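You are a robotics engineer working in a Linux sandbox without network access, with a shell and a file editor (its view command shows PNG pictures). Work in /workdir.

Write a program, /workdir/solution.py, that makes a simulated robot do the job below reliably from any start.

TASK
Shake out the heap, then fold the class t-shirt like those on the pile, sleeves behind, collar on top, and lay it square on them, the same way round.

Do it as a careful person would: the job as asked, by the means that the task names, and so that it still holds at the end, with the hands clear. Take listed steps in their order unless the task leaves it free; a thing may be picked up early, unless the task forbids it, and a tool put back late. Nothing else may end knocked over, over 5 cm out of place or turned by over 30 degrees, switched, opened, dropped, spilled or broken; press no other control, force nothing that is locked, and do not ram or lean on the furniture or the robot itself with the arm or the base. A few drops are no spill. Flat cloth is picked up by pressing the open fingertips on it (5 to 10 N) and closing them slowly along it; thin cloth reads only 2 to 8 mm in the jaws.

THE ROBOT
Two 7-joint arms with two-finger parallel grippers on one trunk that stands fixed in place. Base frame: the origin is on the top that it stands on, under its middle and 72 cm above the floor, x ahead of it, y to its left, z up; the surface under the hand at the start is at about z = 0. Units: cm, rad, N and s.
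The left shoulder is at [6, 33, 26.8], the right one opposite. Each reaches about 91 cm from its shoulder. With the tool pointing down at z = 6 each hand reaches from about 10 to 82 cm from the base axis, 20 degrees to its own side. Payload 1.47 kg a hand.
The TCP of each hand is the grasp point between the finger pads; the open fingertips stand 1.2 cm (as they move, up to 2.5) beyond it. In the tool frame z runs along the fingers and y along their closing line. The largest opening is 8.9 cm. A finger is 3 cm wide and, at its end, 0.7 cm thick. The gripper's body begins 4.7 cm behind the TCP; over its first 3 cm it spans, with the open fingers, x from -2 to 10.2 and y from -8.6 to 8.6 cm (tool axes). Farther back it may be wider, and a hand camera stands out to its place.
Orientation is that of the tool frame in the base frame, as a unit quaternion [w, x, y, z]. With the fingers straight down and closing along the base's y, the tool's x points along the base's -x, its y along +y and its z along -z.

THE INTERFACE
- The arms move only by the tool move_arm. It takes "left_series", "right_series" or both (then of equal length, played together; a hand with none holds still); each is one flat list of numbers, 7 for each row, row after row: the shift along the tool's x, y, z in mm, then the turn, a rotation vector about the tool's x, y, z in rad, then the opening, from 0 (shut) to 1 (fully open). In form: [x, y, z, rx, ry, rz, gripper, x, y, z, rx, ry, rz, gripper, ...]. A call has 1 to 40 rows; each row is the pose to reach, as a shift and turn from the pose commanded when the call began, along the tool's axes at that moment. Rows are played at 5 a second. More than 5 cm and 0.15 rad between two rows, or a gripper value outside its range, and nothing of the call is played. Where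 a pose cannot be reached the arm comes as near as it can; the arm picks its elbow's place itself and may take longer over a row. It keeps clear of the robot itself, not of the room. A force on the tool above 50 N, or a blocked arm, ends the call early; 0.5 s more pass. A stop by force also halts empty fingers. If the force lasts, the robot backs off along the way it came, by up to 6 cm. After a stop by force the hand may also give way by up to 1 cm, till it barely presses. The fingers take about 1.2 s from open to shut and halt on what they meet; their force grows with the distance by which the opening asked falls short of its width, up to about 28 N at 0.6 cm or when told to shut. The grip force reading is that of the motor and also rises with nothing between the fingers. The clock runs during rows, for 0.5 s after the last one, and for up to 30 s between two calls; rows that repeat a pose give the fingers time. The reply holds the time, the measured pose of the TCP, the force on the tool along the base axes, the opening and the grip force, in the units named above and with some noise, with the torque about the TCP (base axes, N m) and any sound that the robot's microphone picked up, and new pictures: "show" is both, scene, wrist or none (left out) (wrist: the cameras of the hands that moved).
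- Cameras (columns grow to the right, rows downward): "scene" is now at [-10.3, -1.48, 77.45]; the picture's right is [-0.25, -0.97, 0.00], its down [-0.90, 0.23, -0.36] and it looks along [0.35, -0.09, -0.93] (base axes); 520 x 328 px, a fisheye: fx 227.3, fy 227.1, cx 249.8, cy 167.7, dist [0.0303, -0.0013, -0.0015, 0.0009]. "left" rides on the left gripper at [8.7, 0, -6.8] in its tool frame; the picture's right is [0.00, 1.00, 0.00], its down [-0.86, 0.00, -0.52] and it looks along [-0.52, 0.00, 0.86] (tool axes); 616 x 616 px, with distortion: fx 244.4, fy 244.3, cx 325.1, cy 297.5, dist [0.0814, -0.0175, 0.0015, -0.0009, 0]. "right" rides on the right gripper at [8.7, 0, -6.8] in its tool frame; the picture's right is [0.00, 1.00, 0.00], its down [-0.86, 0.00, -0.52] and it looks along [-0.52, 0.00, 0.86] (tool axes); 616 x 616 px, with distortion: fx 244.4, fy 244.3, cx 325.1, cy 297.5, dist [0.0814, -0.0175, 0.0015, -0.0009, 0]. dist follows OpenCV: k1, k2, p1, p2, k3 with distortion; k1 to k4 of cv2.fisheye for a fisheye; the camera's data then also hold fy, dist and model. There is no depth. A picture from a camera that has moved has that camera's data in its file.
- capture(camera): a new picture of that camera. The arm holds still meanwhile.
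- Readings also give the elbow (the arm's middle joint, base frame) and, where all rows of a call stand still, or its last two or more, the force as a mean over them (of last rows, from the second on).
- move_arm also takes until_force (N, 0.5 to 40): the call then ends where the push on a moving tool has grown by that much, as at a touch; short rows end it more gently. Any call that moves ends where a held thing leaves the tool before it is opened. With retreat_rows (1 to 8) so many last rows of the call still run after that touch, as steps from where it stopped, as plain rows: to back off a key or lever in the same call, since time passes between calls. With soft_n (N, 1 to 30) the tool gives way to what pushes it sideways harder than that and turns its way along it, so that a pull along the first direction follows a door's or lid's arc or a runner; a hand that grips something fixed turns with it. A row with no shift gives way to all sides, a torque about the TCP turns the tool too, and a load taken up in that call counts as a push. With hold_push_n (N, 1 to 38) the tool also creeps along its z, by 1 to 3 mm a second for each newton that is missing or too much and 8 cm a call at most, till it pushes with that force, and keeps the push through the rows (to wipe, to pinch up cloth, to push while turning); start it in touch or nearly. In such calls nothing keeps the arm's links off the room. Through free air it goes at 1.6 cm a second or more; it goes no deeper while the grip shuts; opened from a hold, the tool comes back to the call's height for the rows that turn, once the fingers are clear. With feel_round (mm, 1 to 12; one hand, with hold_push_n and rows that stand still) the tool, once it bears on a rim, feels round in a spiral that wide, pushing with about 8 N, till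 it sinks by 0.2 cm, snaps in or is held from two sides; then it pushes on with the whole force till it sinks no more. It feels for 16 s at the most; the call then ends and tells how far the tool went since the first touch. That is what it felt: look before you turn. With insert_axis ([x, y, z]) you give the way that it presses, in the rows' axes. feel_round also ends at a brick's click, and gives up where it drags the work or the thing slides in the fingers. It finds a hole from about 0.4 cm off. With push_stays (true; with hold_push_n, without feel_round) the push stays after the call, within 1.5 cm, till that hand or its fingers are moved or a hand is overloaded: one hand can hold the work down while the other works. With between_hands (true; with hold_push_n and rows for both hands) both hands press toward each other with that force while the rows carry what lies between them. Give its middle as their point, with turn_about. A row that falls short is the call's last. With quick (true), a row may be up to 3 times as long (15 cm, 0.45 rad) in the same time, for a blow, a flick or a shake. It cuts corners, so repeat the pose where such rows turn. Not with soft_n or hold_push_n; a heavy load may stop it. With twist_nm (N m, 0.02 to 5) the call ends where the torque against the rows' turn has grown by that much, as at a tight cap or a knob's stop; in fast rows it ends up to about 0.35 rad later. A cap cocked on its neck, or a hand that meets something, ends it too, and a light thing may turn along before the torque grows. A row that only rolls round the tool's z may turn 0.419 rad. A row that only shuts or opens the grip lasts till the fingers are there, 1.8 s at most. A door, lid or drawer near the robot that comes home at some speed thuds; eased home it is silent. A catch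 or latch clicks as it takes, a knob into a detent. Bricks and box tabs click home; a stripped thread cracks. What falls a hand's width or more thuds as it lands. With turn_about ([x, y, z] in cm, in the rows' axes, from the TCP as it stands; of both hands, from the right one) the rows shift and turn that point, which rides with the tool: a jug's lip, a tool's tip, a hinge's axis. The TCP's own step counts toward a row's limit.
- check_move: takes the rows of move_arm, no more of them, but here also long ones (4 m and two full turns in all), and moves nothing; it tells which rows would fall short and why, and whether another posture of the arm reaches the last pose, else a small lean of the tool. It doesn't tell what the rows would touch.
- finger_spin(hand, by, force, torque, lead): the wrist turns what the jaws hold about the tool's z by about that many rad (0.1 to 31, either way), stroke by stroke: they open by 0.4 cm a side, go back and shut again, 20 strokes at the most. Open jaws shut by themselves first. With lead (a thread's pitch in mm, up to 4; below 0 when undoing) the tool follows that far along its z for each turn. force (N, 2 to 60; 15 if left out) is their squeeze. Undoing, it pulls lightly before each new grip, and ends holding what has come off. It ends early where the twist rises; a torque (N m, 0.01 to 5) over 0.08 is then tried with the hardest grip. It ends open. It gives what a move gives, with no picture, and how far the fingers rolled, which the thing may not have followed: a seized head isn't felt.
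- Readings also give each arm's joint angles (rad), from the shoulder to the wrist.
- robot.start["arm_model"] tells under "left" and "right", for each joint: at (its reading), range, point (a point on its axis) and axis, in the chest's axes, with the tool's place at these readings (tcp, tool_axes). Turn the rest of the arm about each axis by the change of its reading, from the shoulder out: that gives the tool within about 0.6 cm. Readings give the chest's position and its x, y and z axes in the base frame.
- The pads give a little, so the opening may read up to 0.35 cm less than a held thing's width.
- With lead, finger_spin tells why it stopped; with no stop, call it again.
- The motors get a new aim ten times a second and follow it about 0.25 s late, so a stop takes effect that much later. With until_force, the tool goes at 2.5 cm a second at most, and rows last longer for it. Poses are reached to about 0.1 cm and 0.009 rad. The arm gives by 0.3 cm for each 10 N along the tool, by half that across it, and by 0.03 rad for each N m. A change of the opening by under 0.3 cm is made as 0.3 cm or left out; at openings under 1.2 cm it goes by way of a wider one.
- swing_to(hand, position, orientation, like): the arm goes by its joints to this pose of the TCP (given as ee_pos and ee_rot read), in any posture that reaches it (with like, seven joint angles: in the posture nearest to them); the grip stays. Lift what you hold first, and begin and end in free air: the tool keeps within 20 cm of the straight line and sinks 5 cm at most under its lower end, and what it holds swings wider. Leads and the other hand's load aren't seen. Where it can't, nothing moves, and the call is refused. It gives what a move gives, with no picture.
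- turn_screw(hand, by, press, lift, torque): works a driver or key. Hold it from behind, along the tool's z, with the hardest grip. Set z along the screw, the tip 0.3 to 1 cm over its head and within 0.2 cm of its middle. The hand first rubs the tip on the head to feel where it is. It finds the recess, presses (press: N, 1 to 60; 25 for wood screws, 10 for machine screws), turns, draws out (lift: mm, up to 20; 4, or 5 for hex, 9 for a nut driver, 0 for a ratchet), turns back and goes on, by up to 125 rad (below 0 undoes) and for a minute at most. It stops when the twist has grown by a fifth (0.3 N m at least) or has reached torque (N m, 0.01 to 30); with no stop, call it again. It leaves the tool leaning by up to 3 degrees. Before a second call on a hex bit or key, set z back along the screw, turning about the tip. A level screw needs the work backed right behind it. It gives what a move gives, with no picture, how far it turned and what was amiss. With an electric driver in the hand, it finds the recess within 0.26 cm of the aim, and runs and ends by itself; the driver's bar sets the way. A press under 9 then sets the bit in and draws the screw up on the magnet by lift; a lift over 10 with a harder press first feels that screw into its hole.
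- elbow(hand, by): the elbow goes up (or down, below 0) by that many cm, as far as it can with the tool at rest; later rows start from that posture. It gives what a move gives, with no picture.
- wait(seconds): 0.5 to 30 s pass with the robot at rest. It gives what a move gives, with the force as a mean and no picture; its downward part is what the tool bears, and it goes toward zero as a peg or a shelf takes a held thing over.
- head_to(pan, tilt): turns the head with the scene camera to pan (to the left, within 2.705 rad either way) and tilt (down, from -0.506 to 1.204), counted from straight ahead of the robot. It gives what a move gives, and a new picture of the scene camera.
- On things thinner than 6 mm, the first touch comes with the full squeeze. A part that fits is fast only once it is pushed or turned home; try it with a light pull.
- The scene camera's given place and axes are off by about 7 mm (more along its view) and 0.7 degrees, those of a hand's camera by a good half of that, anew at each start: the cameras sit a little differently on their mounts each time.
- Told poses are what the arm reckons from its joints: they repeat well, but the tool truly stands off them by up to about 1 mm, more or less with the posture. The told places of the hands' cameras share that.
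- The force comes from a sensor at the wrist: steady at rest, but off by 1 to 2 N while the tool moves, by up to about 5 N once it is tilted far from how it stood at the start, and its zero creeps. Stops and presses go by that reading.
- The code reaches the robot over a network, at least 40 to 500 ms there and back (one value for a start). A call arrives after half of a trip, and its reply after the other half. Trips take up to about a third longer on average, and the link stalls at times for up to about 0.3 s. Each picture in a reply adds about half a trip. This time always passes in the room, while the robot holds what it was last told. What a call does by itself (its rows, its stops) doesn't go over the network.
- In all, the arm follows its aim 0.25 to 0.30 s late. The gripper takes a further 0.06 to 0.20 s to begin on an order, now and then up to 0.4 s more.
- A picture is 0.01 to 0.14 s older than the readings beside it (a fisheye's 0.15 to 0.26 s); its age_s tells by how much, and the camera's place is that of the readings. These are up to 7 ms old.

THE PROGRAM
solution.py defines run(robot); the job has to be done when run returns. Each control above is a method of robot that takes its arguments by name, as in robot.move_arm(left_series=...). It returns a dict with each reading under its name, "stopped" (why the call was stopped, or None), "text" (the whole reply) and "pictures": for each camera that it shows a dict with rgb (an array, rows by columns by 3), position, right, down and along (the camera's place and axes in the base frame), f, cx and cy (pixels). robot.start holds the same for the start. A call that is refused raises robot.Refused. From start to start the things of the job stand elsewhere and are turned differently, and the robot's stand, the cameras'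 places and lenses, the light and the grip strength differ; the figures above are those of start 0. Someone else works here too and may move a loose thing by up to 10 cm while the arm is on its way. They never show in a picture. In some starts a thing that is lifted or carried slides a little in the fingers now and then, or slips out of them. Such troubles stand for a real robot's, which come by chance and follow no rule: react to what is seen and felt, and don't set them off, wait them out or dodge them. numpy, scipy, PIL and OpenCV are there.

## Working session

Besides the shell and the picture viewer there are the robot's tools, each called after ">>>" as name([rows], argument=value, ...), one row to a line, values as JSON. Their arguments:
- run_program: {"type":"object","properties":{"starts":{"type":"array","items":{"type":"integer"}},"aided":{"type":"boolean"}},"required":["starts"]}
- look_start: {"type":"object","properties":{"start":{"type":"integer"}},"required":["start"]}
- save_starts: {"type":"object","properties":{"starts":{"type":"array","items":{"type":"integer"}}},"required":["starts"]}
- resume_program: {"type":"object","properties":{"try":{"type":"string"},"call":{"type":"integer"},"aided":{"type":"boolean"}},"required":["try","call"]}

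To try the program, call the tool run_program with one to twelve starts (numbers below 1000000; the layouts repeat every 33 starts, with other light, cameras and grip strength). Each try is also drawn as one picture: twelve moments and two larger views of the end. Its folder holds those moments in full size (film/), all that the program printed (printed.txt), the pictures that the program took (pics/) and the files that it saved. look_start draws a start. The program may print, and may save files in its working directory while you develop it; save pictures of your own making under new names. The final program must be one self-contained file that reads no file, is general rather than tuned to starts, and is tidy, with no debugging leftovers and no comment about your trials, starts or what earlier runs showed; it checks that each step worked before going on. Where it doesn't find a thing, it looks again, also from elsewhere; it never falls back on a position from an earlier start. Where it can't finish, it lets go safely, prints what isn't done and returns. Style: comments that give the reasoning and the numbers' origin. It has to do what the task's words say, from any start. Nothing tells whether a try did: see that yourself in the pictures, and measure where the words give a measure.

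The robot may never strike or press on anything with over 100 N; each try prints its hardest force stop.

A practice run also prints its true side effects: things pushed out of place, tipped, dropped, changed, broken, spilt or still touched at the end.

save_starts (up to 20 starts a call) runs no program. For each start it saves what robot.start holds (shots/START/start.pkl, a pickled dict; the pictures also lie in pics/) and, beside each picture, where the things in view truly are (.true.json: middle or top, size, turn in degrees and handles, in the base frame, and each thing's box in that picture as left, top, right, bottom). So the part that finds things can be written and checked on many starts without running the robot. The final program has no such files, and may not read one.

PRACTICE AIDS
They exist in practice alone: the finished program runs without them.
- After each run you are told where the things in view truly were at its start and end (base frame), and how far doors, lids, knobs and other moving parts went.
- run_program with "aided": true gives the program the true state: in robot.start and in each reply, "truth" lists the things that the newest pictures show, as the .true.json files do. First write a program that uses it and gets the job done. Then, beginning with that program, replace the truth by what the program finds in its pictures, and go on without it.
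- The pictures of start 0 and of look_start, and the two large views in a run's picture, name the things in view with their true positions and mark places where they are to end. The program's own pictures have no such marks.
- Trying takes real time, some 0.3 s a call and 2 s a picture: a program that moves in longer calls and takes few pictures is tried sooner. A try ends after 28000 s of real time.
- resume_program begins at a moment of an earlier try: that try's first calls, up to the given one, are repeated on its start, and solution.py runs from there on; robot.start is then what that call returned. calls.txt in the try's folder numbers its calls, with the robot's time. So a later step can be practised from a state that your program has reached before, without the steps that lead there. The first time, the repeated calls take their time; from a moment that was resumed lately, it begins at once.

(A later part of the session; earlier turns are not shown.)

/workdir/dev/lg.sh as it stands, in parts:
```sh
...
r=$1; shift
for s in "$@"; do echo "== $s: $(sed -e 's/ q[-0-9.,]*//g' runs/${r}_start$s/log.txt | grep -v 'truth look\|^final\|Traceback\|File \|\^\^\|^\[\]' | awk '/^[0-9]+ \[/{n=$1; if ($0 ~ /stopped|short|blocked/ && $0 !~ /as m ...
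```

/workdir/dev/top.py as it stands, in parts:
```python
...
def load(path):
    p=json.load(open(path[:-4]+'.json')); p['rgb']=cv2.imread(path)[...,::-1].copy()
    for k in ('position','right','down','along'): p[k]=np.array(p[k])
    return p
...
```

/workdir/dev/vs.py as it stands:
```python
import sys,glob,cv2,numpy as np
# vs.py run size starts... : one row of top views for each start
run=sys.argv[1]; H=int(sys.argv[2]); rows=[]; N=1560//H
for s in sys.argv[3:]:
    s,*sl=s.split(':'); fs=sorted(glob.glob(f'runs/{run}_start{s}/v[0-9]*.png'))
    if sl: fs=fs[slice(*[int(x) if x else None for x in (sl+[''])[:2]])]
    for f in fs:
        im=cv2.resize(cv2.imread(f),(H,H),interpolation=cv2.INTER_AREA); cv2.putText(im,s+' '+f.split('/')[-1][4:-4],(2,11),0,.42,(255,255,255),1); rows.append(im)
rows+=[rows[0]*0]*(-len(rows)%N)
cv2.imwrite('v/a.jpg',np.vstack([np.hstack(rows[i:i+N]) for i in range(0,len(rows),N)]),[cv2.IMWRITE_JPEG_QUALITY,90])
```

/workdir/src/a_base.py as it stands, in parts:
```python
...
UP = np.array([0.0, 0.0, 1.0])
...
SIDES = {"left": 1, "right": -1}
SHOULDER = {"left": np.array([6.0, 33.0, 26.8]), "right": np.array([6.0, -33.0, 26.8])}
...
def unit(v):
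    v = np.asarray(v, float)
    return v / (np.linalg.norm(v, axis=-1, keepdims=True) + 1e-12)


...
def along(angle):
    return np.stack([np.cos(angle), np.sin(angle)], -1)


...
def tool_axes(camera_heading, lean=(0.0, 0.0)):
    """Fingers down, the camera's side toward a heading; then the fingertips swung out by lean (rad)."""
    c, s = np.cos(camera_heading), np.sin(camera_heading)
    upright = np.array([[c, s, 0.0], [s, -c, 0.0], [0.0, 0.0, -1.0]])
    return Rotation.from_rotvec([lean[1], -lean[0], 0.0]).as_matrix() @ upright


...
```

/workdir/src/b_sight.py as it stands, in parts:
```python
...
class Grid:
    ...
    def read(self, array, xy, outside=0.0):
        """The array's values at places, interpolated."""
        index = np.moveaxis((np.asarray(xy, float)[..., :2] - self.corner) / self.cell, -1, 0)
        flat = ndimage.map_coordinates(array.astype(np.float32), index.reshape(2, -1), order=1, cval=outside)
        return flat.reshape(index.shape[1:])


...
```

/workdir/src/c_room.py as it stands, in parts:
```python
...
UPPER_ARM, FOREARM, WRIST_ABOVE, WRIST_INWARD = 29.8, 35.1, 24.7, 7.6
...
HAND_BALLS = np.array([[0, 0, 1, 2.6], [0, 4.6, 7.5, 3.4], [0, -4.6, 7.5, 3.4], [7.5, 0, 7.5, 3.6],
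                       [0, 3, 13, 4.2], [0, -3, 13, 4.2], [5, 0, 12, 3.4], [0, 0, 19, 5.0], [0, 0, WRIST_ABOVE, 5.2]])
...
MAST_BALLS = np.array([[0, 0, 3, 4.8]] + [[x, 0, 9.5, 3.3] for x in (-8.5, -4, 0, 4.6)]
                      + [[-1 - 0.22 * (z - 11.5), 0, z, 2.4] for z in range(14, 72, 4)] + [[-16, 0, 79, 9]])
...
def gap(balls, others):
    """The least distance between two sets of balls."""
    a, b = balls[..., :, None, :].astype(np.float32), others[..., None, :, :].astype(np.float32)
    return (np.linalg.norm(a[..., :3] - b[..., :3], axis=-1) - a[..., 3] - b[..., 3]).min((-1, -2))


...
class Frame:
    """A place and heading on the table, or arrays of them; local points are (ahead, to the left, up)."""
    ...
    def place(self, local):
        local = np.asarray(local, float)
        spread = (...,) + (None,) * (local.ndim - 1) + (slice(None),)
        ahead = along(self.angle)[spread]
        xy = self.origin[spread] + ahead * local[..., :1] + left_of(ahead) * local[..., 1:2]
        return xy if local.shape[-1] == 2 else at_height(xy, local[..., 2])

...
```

View /workdir/start0/pics/000_scene.png

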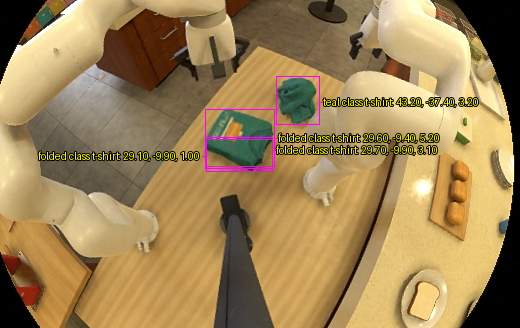

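```bash
cd /workdir; python3 dev/lay.py; ls runs/010_start5 runs/010_start5/pics | tr '\n' ' ' | cut -c1-1500; tail -3 runs/010_start5/log.txt | cut -c1-1500; cat shots/5/pics/*scene.true.json | cut -c1-2500
```

```text
[0, 1, 2, 6, 7, 10, 11, 14, 17, 20, 25, 28]
runs/010_start5: calls.txt film film.png log.txt pics printed.txt solution.py state.pkl v01_26run.png v02_37take_.png v03_49take_.png v04_63open_.png v05_78open_.png v06_95run.png v07_114run.png v08_132run.png v09_136run.png v10_147run.png v11_end.png  runs/010_start5/pics: 000_left.json 000_left.png 000_right.json 000_right.png 000_scene.json 000_scene.png 002_scene.json 002_scene.png 003_scene.json 003_scene.png 004_scene.json 004_scene.png 009_left.json 009_left.png 011_left.json 011_left.png 022_right.json 022_right.png 025_right.json 025_right.png 026_scene.json 026_scene.png 031_right.json 031_right.png 043_right.json 043_right.png 046_right.json 046_right.png 063_right.json 063_right.png 079_left.json 079_left.png 081_left.json 081_left.png 097_left.json 097_left.png 100_left.json 100_left.png 117_left.json 117_left.png 119_left.json 119_left.png 137_right.json 137_right.png 141_left.json 141_left.png 160_left.json 160_left.png 162_left.json 162_left.png 164_left.json 164_left.png 166_left.json 166_left.png 179_right.json 179_right.png 182_scene.json 182_scene.png 187_scene.json 187_scene.png 188_right.json 188_right.png 188_scene.json 188_scene.png 192_right.json 192_right.png 
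158 [2265 t=355.8] move<let_go L 29.6,37.8,46.0 w3.0 F0 q0.2,-0.7,-0.2,1.9,-0.1,1.9,0.2 R -23.1,-6.2,20.3 w6.48 F0 q2.4,-0.2,0.0,2.3,0.0,1.0,0.5  
159 [2267 t=357.3] follow<travel L 29.6,37.8,46.0 w3.0 F-0 q0.2,-0.7,-0.2,1.9,-0.1,1.9,0.2 R -20.6,-17.2,28.9 w3.0 F0 q2.4,-0.6,0.2,2.4,0.1,1.3,0.9  
[{'name': 'teal class t-shirt', 'centre': [-23.6, -8.5, 8.7], 'corners': [[-14.3, -7.2, 8.8], [-26.1, -1.7, 9.3], [-33.3, -10.6, 9.7], [-16.5, -17.7, 7.1]], 'top_z': 14.2, 'own_corners': [[-16.5, -17.7, 7.1], [-26.2, -9.3, 6.9], [-24.2, -4.1, 6.9], [-19.9, -11.5, 8.2]], 'lies_open': 0.16, 'neck': [-15.4, -9.7, 6.4]}]
{"time_s": 0.0, "things": [{"name": "teal class t-shirt", "centre": [26.0, 4.0, 3.2], "corners": [[30.3, 15.5, 0.3], [24.6, 15.2, 0.4], [19.0, -6.6, 0.9], [28.0, -6.7, 0.2]], "top_z": 11.1, "own_corners": [[21.2, 10.3, 0.1], [26.0, 4.8, 0.1], [20.6, -5.6, 0.1], [29.3, 12.9, 0.1]], "lies_open": 0.21, "neck": [28.9, -4.2, 0.5], "box": [145, 149, 209, 202]}]}
```

View /workdir/v/a.jpg

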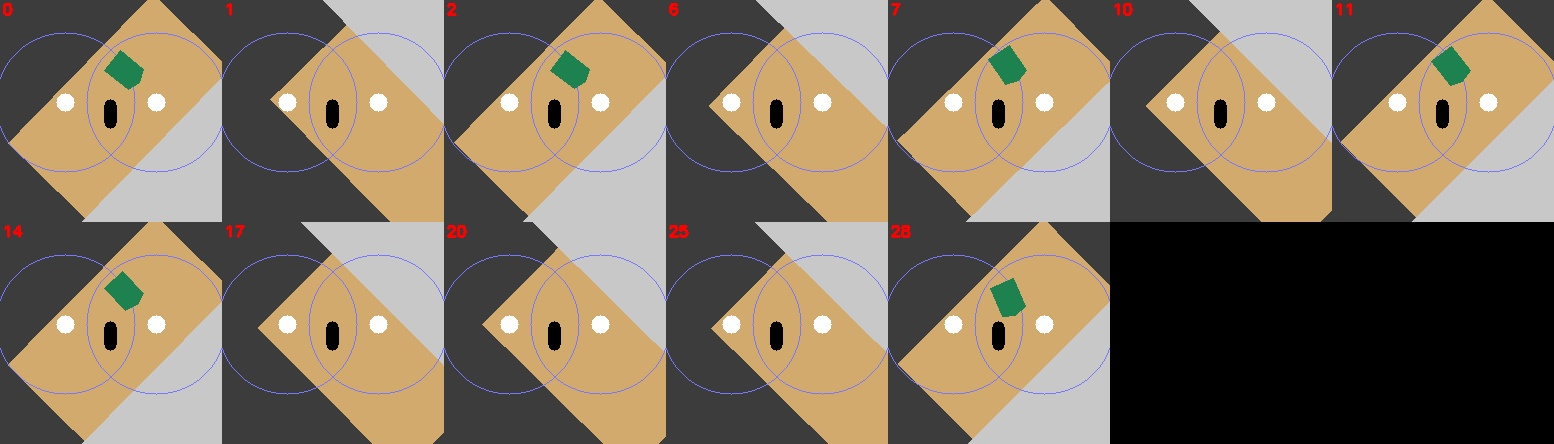

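View /workdir/runs/010_start5/film.png

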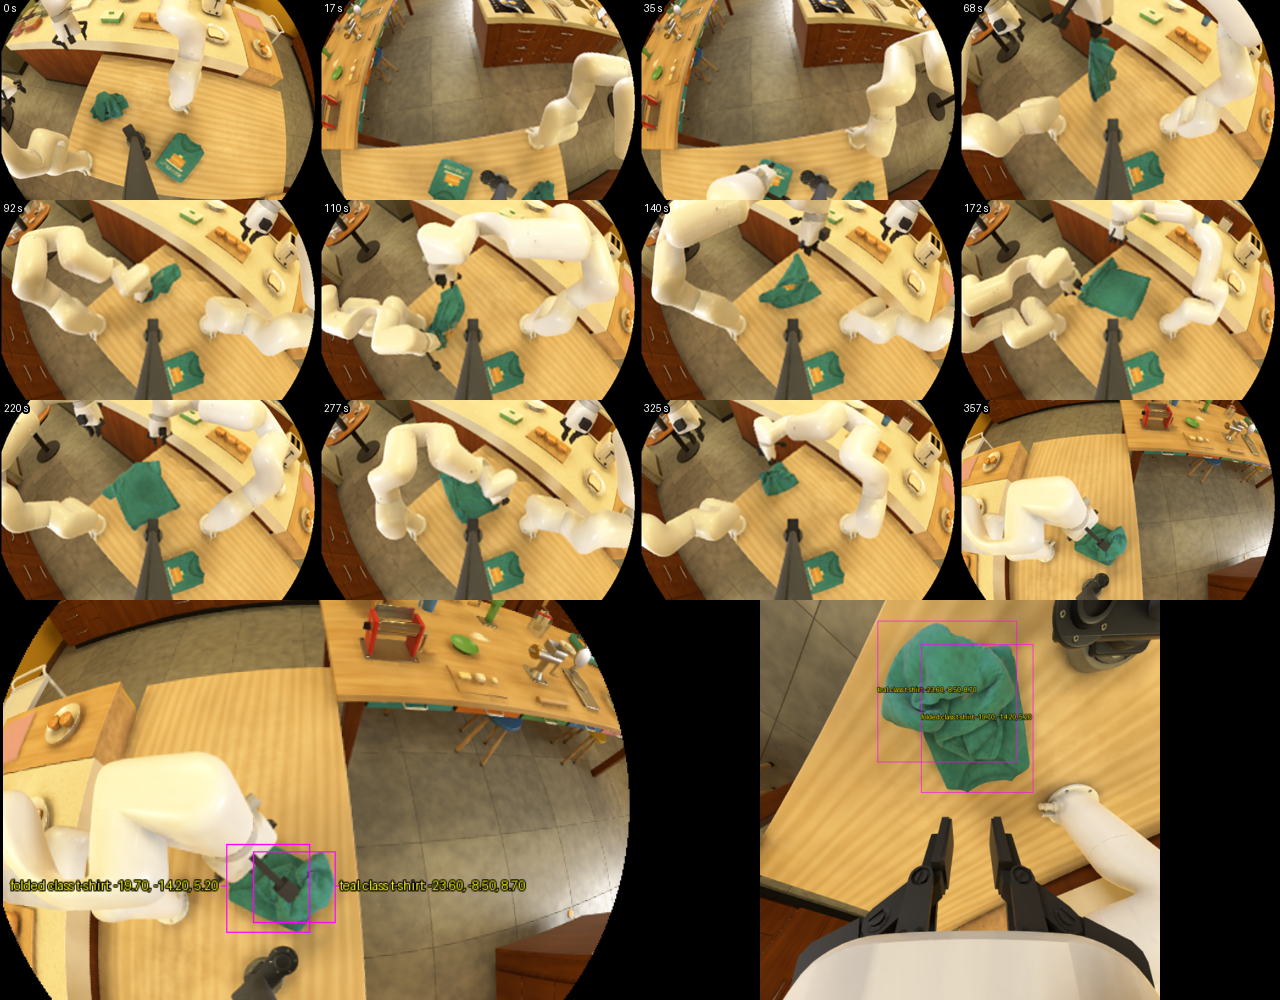

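```bash
cd /workdir; python3 dev/vs.py 010 260 4:-6 5:-6 15:-6 34:-6 13:-6 9:-6 && ls runs/010_start4/pics | grep png | tail -12 | tr '\n' ' '; ls runs/010_start15/pics | grep png | tail -12 | tr '\n' ' '; ls runs/010_start34/pics | grep png | tail -12 | tr '\n' ' '
```

```text
226_left.png 228_left.png 240_right.png 242_right.png 244_right.png 246_right.png 257_left.png 263_scene.png 266_scene.png 267_right.png 267_scene.png 270_right.png 068_right.png 084_left.png 100_left.png 102_left.png 117_left.png 119_left.png 145_right.png 148_right.png 162_right.png 164_right.png 167_right.png 169_right.png 025_right.png 028_right.png 029_scene.png 034_right.png 047_right.png 063_right.png 079_left.png 082_left.png 101_right.png 105_left.png 120_right.png 122_right.png 
```

View /workdir/v/a.jpg

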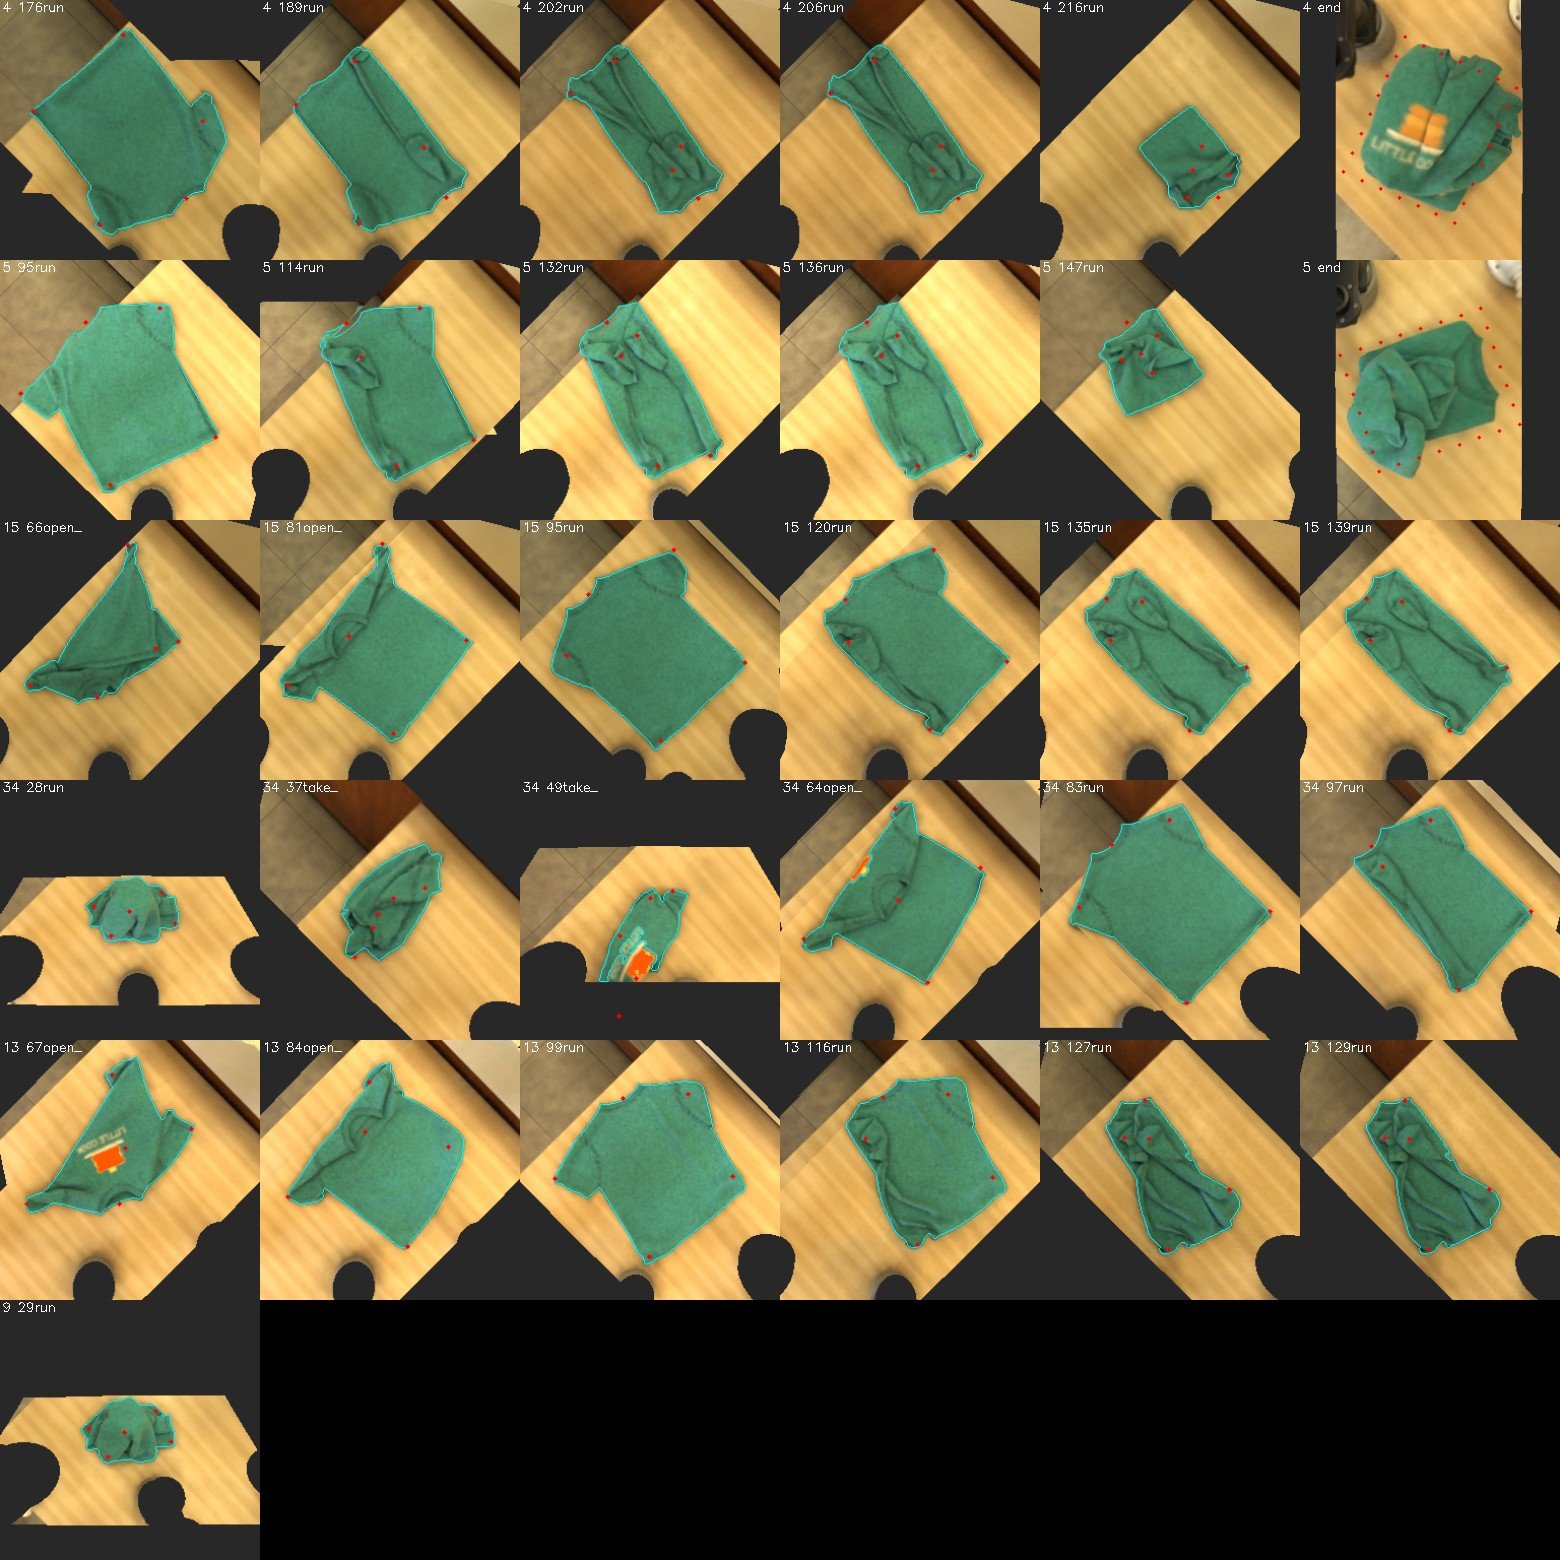

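```bash
cd /workdir; python3 - <<'E'
import pickle,numpy as np
np.set_printoptions(precision=3,suppress=True)
d=pickle.load(open('shots/1/start.pkl','rb')); print(d.keys()); print(d['arm_model']['left']); print(d['text'][:1500])
E
cd dev; python3 kin.py; grep -h '^pile' ../runs/0{08,09,10}_start*/log.txt | cut -c1-60 | sort | uniq | head -50
```

```text
dict_keys(['stopped', 'text', 't', 'left_ee_pos', 'left_ee_rot', 'left_wrist_force', 'left_wrist_torque', 'left_grip_width', 'left_grasp_force', 'left_joint angles', 'left_elbow', 'right_ee_pos', 'right_ee_rot', 'right_wrist_force', 'right_wrist_torque', 'right_grip_width', 'right_grasp_force', 'right_joint angles', 'right_elbow', 'chest position', 'chest axes', 'head pan, tilt', 'pictures', 'arm_model'])
{'at': [1.11596, -0.57037, -0.73025, 2.15635, -0.37158, 1.44304, -2.61834], 'range': [[-3.05433, 3.05433], [-2.02458, 2.05949], [-3.05433, 3.05433], [-0.05236, 3.15905], [-3.05433, 3.05433], [-1.65806, 3.10669], [-3.05433, 3.05433]], 'point': [[6.0, 33.0, 0.0], [6.0, 33.0, 0.0], [-0.95, 47.21, 24.67], [3.64, 45.79, 26.78], [35.31, 30.87, 29.49], [35.31, 30.87, 29.49], [41.88, 27.1, 19.77]], 'axis': [[0.0, 0.0, -1.0], [0.8984, 0.4393, 0.0], [0.2372, -0.4851, -0.8417], [0.4227, 0.8316, -0.3602], [-0.8601, 0.4934, 0.13], [0.4976, 0.8674, -0.0001], [0.0023, -0.0012, 1.0]], 'slides': [False, False, False, False, False, False, False], 'tcp': [41.85, 27.12, 4.79], 'tool_axes': [[-1.0, -0.0024, 0.0023], [-0.0024, 1.0, 0.0012], [-0.0023, 0.0012, -1.0]]}
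t: 0.0
left_ee_pos: [41.83, 27.14, 31.58]
left_ee_rot: [-0.001, -0.002, 1.0, 0.001]
left_wrist_force: [0.0, 0.0, 0.0]
left_wrist_torque: [0.0, 0.0, 0.0]
left_grip_width: 8.88
left_grasp_force: 0.1
left_joint angles: [1.115, -0.571, -0.73, 2.157, -0.372, 1.443, -2.618]
left_elbow: [3.6, 45.79, 53.6]
right_ee_pos: [38.86, -4.73, 31.47]
right_ee_rot: [0.0, 0.0, 1.0, 0.0]
right_wrist_force: [0.0, 0.0, 0.0]
right_wrist_torque: [0.0, 0.0, 0.0]
right_grip_width: 8.88
right_grasp_force: 0.2
right_joint angles: [0.625, -0.157, 0.079, 1.96, 0.012, 1.337, -2.443]
right_elbow: [6.29, -32.32, 56.61]
chest position: [-0.0, 0.01, 26.8]
chest axes: [[1.0, 0.0004, 0.0], [-0.0004, 1.0, 0.0], [0.0, 0.0, 1.0]]
head pan, tilt: [0.412, 1.201]
left [ -4.09  33.   115.03] 
 [[-1.  0.  0.]
 [-0. -1.  0.]
 [ 0.  0.  1.]] 
 [[  6.    33.    26.8    0.     0.    -1.  ]
 [  6.    33.    26.8    0.     1.     0.  ]
 [  6.01  33.    56.11   0.    -0.    -1.  ]
 [ 11.25  33.    56.1    0.     1.    -0.  ]
 [  3.5   33.    90.35  -0.    -0.    -1.  ]
 [  3.5   33.    90.35  -0.     1.    -0.  ]
 [ -4.1   33.   100.05  -0.    -0.    -1.  ]]
[[-3.05 -2.02 -3.05 -0.05 -3.05 -1.66 -3.05]
 [ 3.05  2.06  3.05  3.16  3.05  3.11  3.05]]
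right [ -4.09 -33.01 115.04] 
 [[-1. -0.  0.]
 [ 0. -1. -0.]
 [ 0. -0.  1.]] 
 [[  6.   -33.    26.8    0.     0.     1.  ]
 [  6.   -33.    26.8    0.     1.     0.  ]
 [  6.   -33.    56.11   0.     0.     1.  ]
 [ 11.24 -33.    56.1    0.     1.     0.  ]
 [  3.5  -33.    90.36   0.    -0.     1.  ]
 [  3.5  -33.    90.36   0.     1.     0.  ]
 [ -4.09 -33.01 100.06   0.    -0.     1.  ]]
[[-3.05 -2.02 -3.05 -0.05 -3.05 -1.66 -3.05]
 [ 3.05  2.06  3.05  3.16  3.05  3.11  3.05]]
(array([23.3 ,  1.74,  4.17]), array([[-1.,  0., -0.],
       [ 0.,  1., -0.],
       [ 0., -0., -1.]]))
(array([36.02, 30.01, 34.96]), array([[ 0.03, -0.98, -0.2 ],
       [ 0.19,  0.2 , -0.96],
       [ 0.98, -0.  ,  0.19]]))
pile -15.8,-10.1 -49.8 21.6,17.8,5.2 variant 3 0 /workdir/ru
pile -15.9,-10.0 -50.2 21.7,17.9,5.0 variant 1 [{'name': 'fo
pile -17.9,-13.6 -25.2 21.3,17.7,6.6 variant 2 [{'name': 'fo
pile -18.0,-13.7 -24.4 21.4,17.8,6.5 variant 2 0 /workdir/ru
pile -18.8,-10.7 -14.0 21.8,18.1,5.2 variant 0 [{'name': 'fo
pile -18.9,-10.8 -14.0 21.9,18.1,5.0 variant 1 0 /workdir/ru
pile -20.1,-16.3 -68.2 22.0,18.0,4.6 variant 3 [{'name': 'fo
pile -20.1,-16.3 -68.6 21.9,17.9,4.8 variant 1 1 /workdir/ru
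pile -20.2,-7.3 -39.4 21.3,18.3,5.4 variant 0 1 /workdir/run
pile -20.2,-7.4 -39.6 21.2,18.2,5.6 variant 1 [{'name': 'fol
pile -20.5,-14.0 -71.6 21.7,17.8,4.9 variant 3 [{'name': 'fo
pile -20.5,-14.1 -71.6 21.7,17.7,5.1 variant 3 1 /workdir/ru
pile -21.5,-9.5 -32.5 21.8,18.1,5.7 variant 1 [{'name': 'fol
pile -21.6,-9.3 -33.3 21.7,18.1,5.8 variant 2 1 /workdir/run
pile -22.3,-9.5 -12.5 21.4,17.8,6.0 variant 1 1 /workdir/run
pile -22.3,-9.6 -11.9 21.6,17.8,5.9 variant 0 [{'name': 'fol
pile -23.9,-3.3 -64.7 21.6,17.8,4.8 variant 0 [{'name': 'fol
pile -24.6,-9.8 -29.7 21.6,17.7,5.5 variant 0 [{'name': 'fol
pile -24.7,-9.8 -29.7 21.6,17.8,5.4 variant 0 0 /workdir/run
pile -26.4,-18.1 -48.0 21.5,17.6,5.1 variant 2 0 /workdir/ru
pile -26.7,-17.9 -48.2 21.4,17.7,4.8 variant 2 [{'name': 'fo
pile -26.7,-18.0 -47.5 21.5,17.6,4.8 variant 0 0 /workdir/ru
pile 30.2,-10.4 -125.5 21.5,17.5,5.7 variant 3 1 /workdir/ru
pile 30.6,-9.1 -135.0 21.0,17.5,5.1 variant 0 [{'name': 'fol
```

```bash
cd /workdir; cat > dev/sw.py <<'E'
import sys,glob,pickle,itertools,numpy as np
exec(''.join(open(f).read() for f in sorted(glob.glob('src/[abc]*.py'))))
def balls(hand,p,turn,lean,swivel):
    S=SHOULDER[hand]; R=tool_axes(turn,lean); on=p+HAND_BALLS[:,:1]*R[:,0]+HAND_BALLS[:,1:2]*R[:,1]-HAND_BALLS[:,2:3]*R[:,2]
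    A=on[-1]; z=R[:,2]; E=S+[0,0,20.]
    for i in range(4):
        u=unit((E-A)-((E-A)@z)*z); W=A+7.6*u; d=np.linalg.norm(W-S); n=(W-S)/d
        a=np.clip((UPPER_ARM**2+d*d-FOREARM**2)/(2*d),-UPPER_ARM,UPPER_ARM); up=unit(UP-n*n[2]); side=np.cross(up,n)
        out=up*np.cos(swivel)-SIDES[hand]*side*np.sin(swivel); E=S+a*n+np.sqrt(UPPER_ARM**2-a*a)*out
    L=[W+(E-W)*t for t in (0,.125,.25,.375,.5,.75,1)]+[E+(S-E)*t for t in (.33,.67,1)]
    return np.r_[np.c_[on,HAND_BALLS[:,3]],np.c_[L,[5,5,5,5,5.5,6,7,7,8,8]]],64-d,E
PILES={1:(-26.7,-18,-47),3:(-20,-16.3,-70),4:(-18.4,-13.7,-25),5:(-19.7,-14.2,-74),6:(-24.7,-9.8,-30),8:(-22.3,-9.5,-12),9:(-20.2,-7.3,-39),12:(-19.3,-10.6,-15),15:(-16.3,-10.3,-51),10:(-23.9,-3.3,-65)}
if __name__=='__main__':
  for s,(x,y,a) in PILES.items():
    f=Frame((x,y),np.radians(a)); line=f'{s:2d}'
    for tag,loc in (('collar',(8.5,7.5,9.3)),('high',(10,7.5,29))):
      line+=' | '+tag
      for l in (0,.35,.7,1.0):
        best=(-99,)
        for q in range(4):
          for ld in ([0] if l==0 else (0,45,90)):
            for sw in (0,.4,.8,1.2,1.5):
                lean=l*along(f.angle+np.radians(ld)); p=f.place(loc)
                b,reach,E=balls('left',p,f.angle+q*np.pi/2,lean,sw)
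                best=max(best,(round(min(gap(b,MAST_BALLS),reach),1),q,ld,sw))
        line+=' %5.1f q%d d%2d s%.1f;'%best
    print(line)
E
python3 dev/sw.py
```

```text
 1 | collar   4.9 q3 d 0 s1.5;  10.0 q3 d45 s1.5;  11.6 q3 d 0 s1.5;  11.4 q3 d 0 s1.5; | high  -0.9 q3 d 0 s1.5;   4.4 q3 d45 s1.5;   8.2 q3 d 0 s1.5;  10.7 q3 d 0 s1.5;
 3 | collar   1.9 q3 d 0 s1.5;   6.4 q3 d45 s1.5;  10.9 q0 d45 s1.5;  11.9 q0 d45 s1.5; | high  -0.6 q3 d 0 s0.0;   2.0 q3 d45 s1.5;   7.0 q3 d45 s1.5;  10.5 q3 d45 s1.5;
 4 | collar  -1.8 q3 d 0 s1.5;   4.7 q3 d45 s1.5;   4.8 q3 d45 s1.5;   4.9 q3 d45 s1.5; | high  -0.1 q3 d 0 s0.0;   0.2 q3 d45 s1.5;   6.2 q3 d45 s1.5;   6.3 q3 d45 s1.2;
 5 | collar   2.1 q3 d 0 s1.5;   6.3 q3 d45 s1.5;  10.6 q0 d45 s1.5;  10.4 q0 d45 s1.5; | high  -0.8 q3 d 0 s0.0;   1.9 q3 d45 s1.5;   7.1 q3 d45 s1.5;  10.6 q3 d45 s1.5;
 6 | collar   2.0 q3 d 0 s1.5;   3.6 q3 d90 s1.5;   3.9 q3 d90 s1.5;   3.9 q3 d45 s1.5; | high  -3.7 q3 d 0 s1.5;   4.2 q3 d45 s1.5;   6.5 q3 d45 s1.5;   5.9 q3 d45 s1.2;
 8 | collar  -0.3 q3 d 0 s1.5;  -0.0 q3 d90 s1.5;   0.3 q3 d45 s1.5;   0.5 q3 d45 s1.5; | high  -3.4 q3 d 0 s1.5;   1.2 q3 d45 s1.5;   2.9 q3 d45 s1.5;   3.1 q3 d45 s1.5;
 9 | collar  -1.9 q3 d 0 s1.5;   1.2 q3 d90 s1.5;   1.5 q3 d90 s1.5;   1.6 q3 d90 s1.5; | high  -2.3 q3 d 0 s0.0;   0.5 q3 d45 s1.5;   3.5 q3 d45 s1.5;   3.6 q3 d45 s1.5;
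12 | collar  -1.4 q3 d 0 s1.5;   0.1 q3 d90 s1.5;   0.4 q3 d90 s1.5;   0.5 q3 d90 s1.5; | high  -2.1 q3 d 0 s0.0;   0.1 q3 d45 s1.5;   2.0 q3 d45 s1.5;   2.2 q3 d45 s1.5;
15 | collar  -2.8 q3 d 0 s0.0;   2.9 q3 d45 s1.5;   6.8 q0 d90 s1.5;   4.4 q3 d90 s1.2; | high   1.5 q3 d 0 s0.0;  -1.4 q3 d45 s1.5;   5.0 q3 d45 s1.5;   5.7 q3 d45 s1.5;
10 | collar   1.9 q3 d 0 s1.5;   3.7 q3 d90 s1.5;   4.0 q3 d90 s1.5;   4.1 q3 d90 s1.5; | high  -3.0 q3 d 0 s1.5;   4.1 q3 d90 s1.5;   7.3 q3 d45 s1.5;   7.4 q3 d45 s1.5;
```

```bash
cd /workdir; for s in 4 5 15 34; do echo == $s; grep -A200 FLAT runs/010_start$s/log.txt | grep 'truth look\|PACKET\|strip\|name' | cut -c1-330; done; grep -B3 -A12 "PACKET" runs/010_start4/log.txt | sed -e 's/ q[-0-9.,]*//g' | cut -c1-200; cat runs/010_start4/printed.txt | tail -5 | cut -c1-600
```

```text
== 4
   truth look own [[38.8, 21.2, -2.2], [49.5, 6.6, 2.3], [28.2, -10.5, 1.1], [9.4, 5.5, 1.0]] neck [15.9, -15.8, 0.2] open 0.68 top 4.0
   truth look own [[41.6, 17.6, 0.2], [49.6, 6.7, 2.3], [28.4, -9.7, 1.2], [22.7, -7.7, 2.6]] neck [15.7, -14.0, 0.2] open 0.47 top 3.9
   truth look own [[41.6, 17.6, 0.2], [49.6, 6.7, 2.3], [28.4, -9.7, 1.2], [22.7, -7.7, 2.6]] neck [15.7, -14.0, 0.2] open 0.47 top 3.9
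strip 43.7,18.8
   truth look own [[15.9, -6.4, 4.2], [21.4, -16.4, 2.1], [28.5, -9.9, 0.9], [22.8, -7.6, 2.6]] neck [16.0, -14.0, 0.2] open 0.27 top 6.3
PACKET 22.0,19.2
[{'name': 'teal class t-shirt', 'centre': [-16.6, -15.2, 7.7], 'corners': [[-4.3, -10.8, 5.8], [-22.6, -3.2, 7.4], [-25.4, -21.9, 6.6], [-12.3, -28.5, 2.0]], 'top_z': 10.3, 'own_corners': [[-11.0, -10.8, 6.6], [-16.1, -23.6, 7.3], [-12.3, -28.5, 2.0], [-14.7, -14.9, 7.9]], 'lies_open': 0.29, 'neck': [-7.0, -19.5, 5.8]}]
== 5
   truth look own [[16.2, -15.2, 0.4], [9.8, 3.7, 2.2], [36.7, 12.5, 3.3], [48.7, -2.1, 0.6]] neck [44.9, 16.1, -2.3] open 0.68 top 3.5
   truth look own [[12.5, -9.4, 3.3], [9.9, 3.4, 2.2], [36.9, 12.5, 3.3], [42.0, 8.6, 1.3]] neck [45.2, 16.0, -2.4] open 0.55 top 3.6
   truth look own [[12.5, -9.4, 3.3], [9.9, 3.4, 2.2], [36.9, 12.5, 3.3], [42.0, 8.6, 1.3]] neck [45.2, 16.0, -2.4] open 0.55 top 3.6
strip 43.9,21.5
   truth look own [[32.7, 9.8, 2.7], [36.0, 17.2, 2.3], [37.5, 12.6, 1.8], [42.0, 8.4, 1.2]] neck [45.2, 16.1, -2.1] open 0.29 top 5.3
PACKET 21.7,21.3
[{'name': 'teal class t-shirt', 'centre': [-23.6, -8.5, 8.7], 'corners': [[-14.3, -7.2, 8.8], [-26.1, -1.7, 9.3], [-33.3, -10.6, 9.7], [-16.5, -17.7, 7.1]], 'top_z': 14.2, 'own_corners': [[-16.5, -17.7, 7.1], [-26.2, -9.3, 6.9], [-24.2, -4.1, 6.9], [-19.9, -11.5, 8.2]], 'lies_open': 0.16, 'neck': [-15.4, -9.7, 6.4]}]
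== 15
   truth look own [[25.8, -29.2, 0.2], [9.0, -10.2, 0.3], [30.4, 9.6, 2.5], [53.1, -11.3, 1.2]] neck [40.9, 10.4, 0.2] open 0.73 top 3.4
   truth look own [[24.3, -24.3, 2.8], [8.8, -10.3, 0.3], [31.0, 9.3, 2.5], [40.5, 1.4, 1.9]] neck [41.3, 10.2, 0.2] open 0.55 top 4.0
   truth look own [[24.3, -24.3, 2.8], [8.8, -10.3, 0.3], [31.0, 9.3, 2.5], [40.5, 1.4, 1.9]] neck [41.3, 10.2, 0.2] open 0.55 top 4.0
strip 42.0,21.2
== 34
   truth look own [[27.5, -32.3, 1.3], [8.4, -14.5, 1.9], [38.5, 4.1, 1.1], [50.1, -7.5, 0.1]] neck [43.5, 6.9, 0.2] open 0.66 top 3.2
214 [2591 t=498.8] straighten<follow L 30.5,-4.0,35.9 w3.0 F-0 R 29.5,-37.9,45.8 w2.95 F-0  
215 [2592 t=500.7] straighten<follow L 30.5,-4.0,35.9 w3.0 F-0 R 29.6,-38.0,45.8 w2.95 F-0  
   truth look own [[15.9, -6.4, 4.2], [21.4, -16.4, 2.1], [28.5, -9.9, 0.9], [22.8, -7.6, 2.6]] neck [16.0, -14.0, 0.2] open 0.27 top 6.3
PACKET 22.0,19.2
217 [2595 t=503.3] follow<travel L 35.8,28.1,42.9 w3.0 F-0 R 37.0,-14.4,21.1 w2.95 F-0  
218 [2596 t=505.0] straighten<follow L 35.7,28.0,42.9 w3.0 F-0 R 37.0,-14.4,21.1 w2.95 F-0  
219 [2596 t=506.6] straighten<follow L 35.7,27.9,42.9 w3.0 F-0 R 37.0,-14.4,21.1 w2.95 F-0  
220 [2600 t=508.6] follow<travel L 29.6,37.8,46.0 w3.0 F-0 R 32.7,-1.4,3.3 w3.0 F3  
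221 [2633 t=516.0] pinch<carry L 29.6,37.8,45.9 w3.0 F-0 R 32.8,-1.3,3.3 w0.85 F7  
222 [2645 t=518.6] move<carry L 29.6,37.8,45.9 w3.0 F-0 R 19.6,-12.5,33.7 w0.4 F-1  
223 [2656 t=521.9] follow<travel L 29.6,37.8,45.9 w3.0 F-0 R 0.4,-13.3,38.1 w0.35 F-1  
224 [2664 t=524.1] follow<travel L 29.6,37.8,45.9 w3.0 F-0 R -6.0,-19.1,35.1 w0.35 F-0  
225 [2671 t=526.8] carry<run L 29.6,37.8,45.9 w3.0 F-0 R -6.0,-19.1,35.1 w0.35 F-1  
226 [2689 t=530.0] move<carry L 29.6,37.8,45.9 w3.0 F0 R -27.5,-9.3,10.2 w0.35 F0  
227 [2695 t=532.2] move<let_go L 29.6,37.8,45.9 w3.0 F-0 R -27.5,-9.4,19.3 w2.95 F-0  
228 [2696 t=533.6] follow<travel L 29.6,37.8,45.9 w3.0 F-0 R -18.0,-10.6,29.0 w2.95 F-1  
```

```bash
cd /workdir; python3 - <<'E'
import cv2,numpy as np
fs=['runs/010_start4/pics/%s.png'%n for n in ('257_left','267_right','270_right')]+['runs/010_start4/pics/%s.png'%n for n in ('263_scene','266_scene')]
ims=[cv2.imread(f) for f in fs]
a=np.hstack([cv2.resize(i[:420,90:530],(520,496),interpolation=cv2.INTER_CUBIC) for i in ims[:3]]); b=np.hstack([cv2.resize(i,(780,492),interpolation=cv2.INTER_CUBIC) for i in ims[3:]])
cv2.imwrite('v/a.jpg',np.vstack([a,b]))
E
```

```text
(no output)
```

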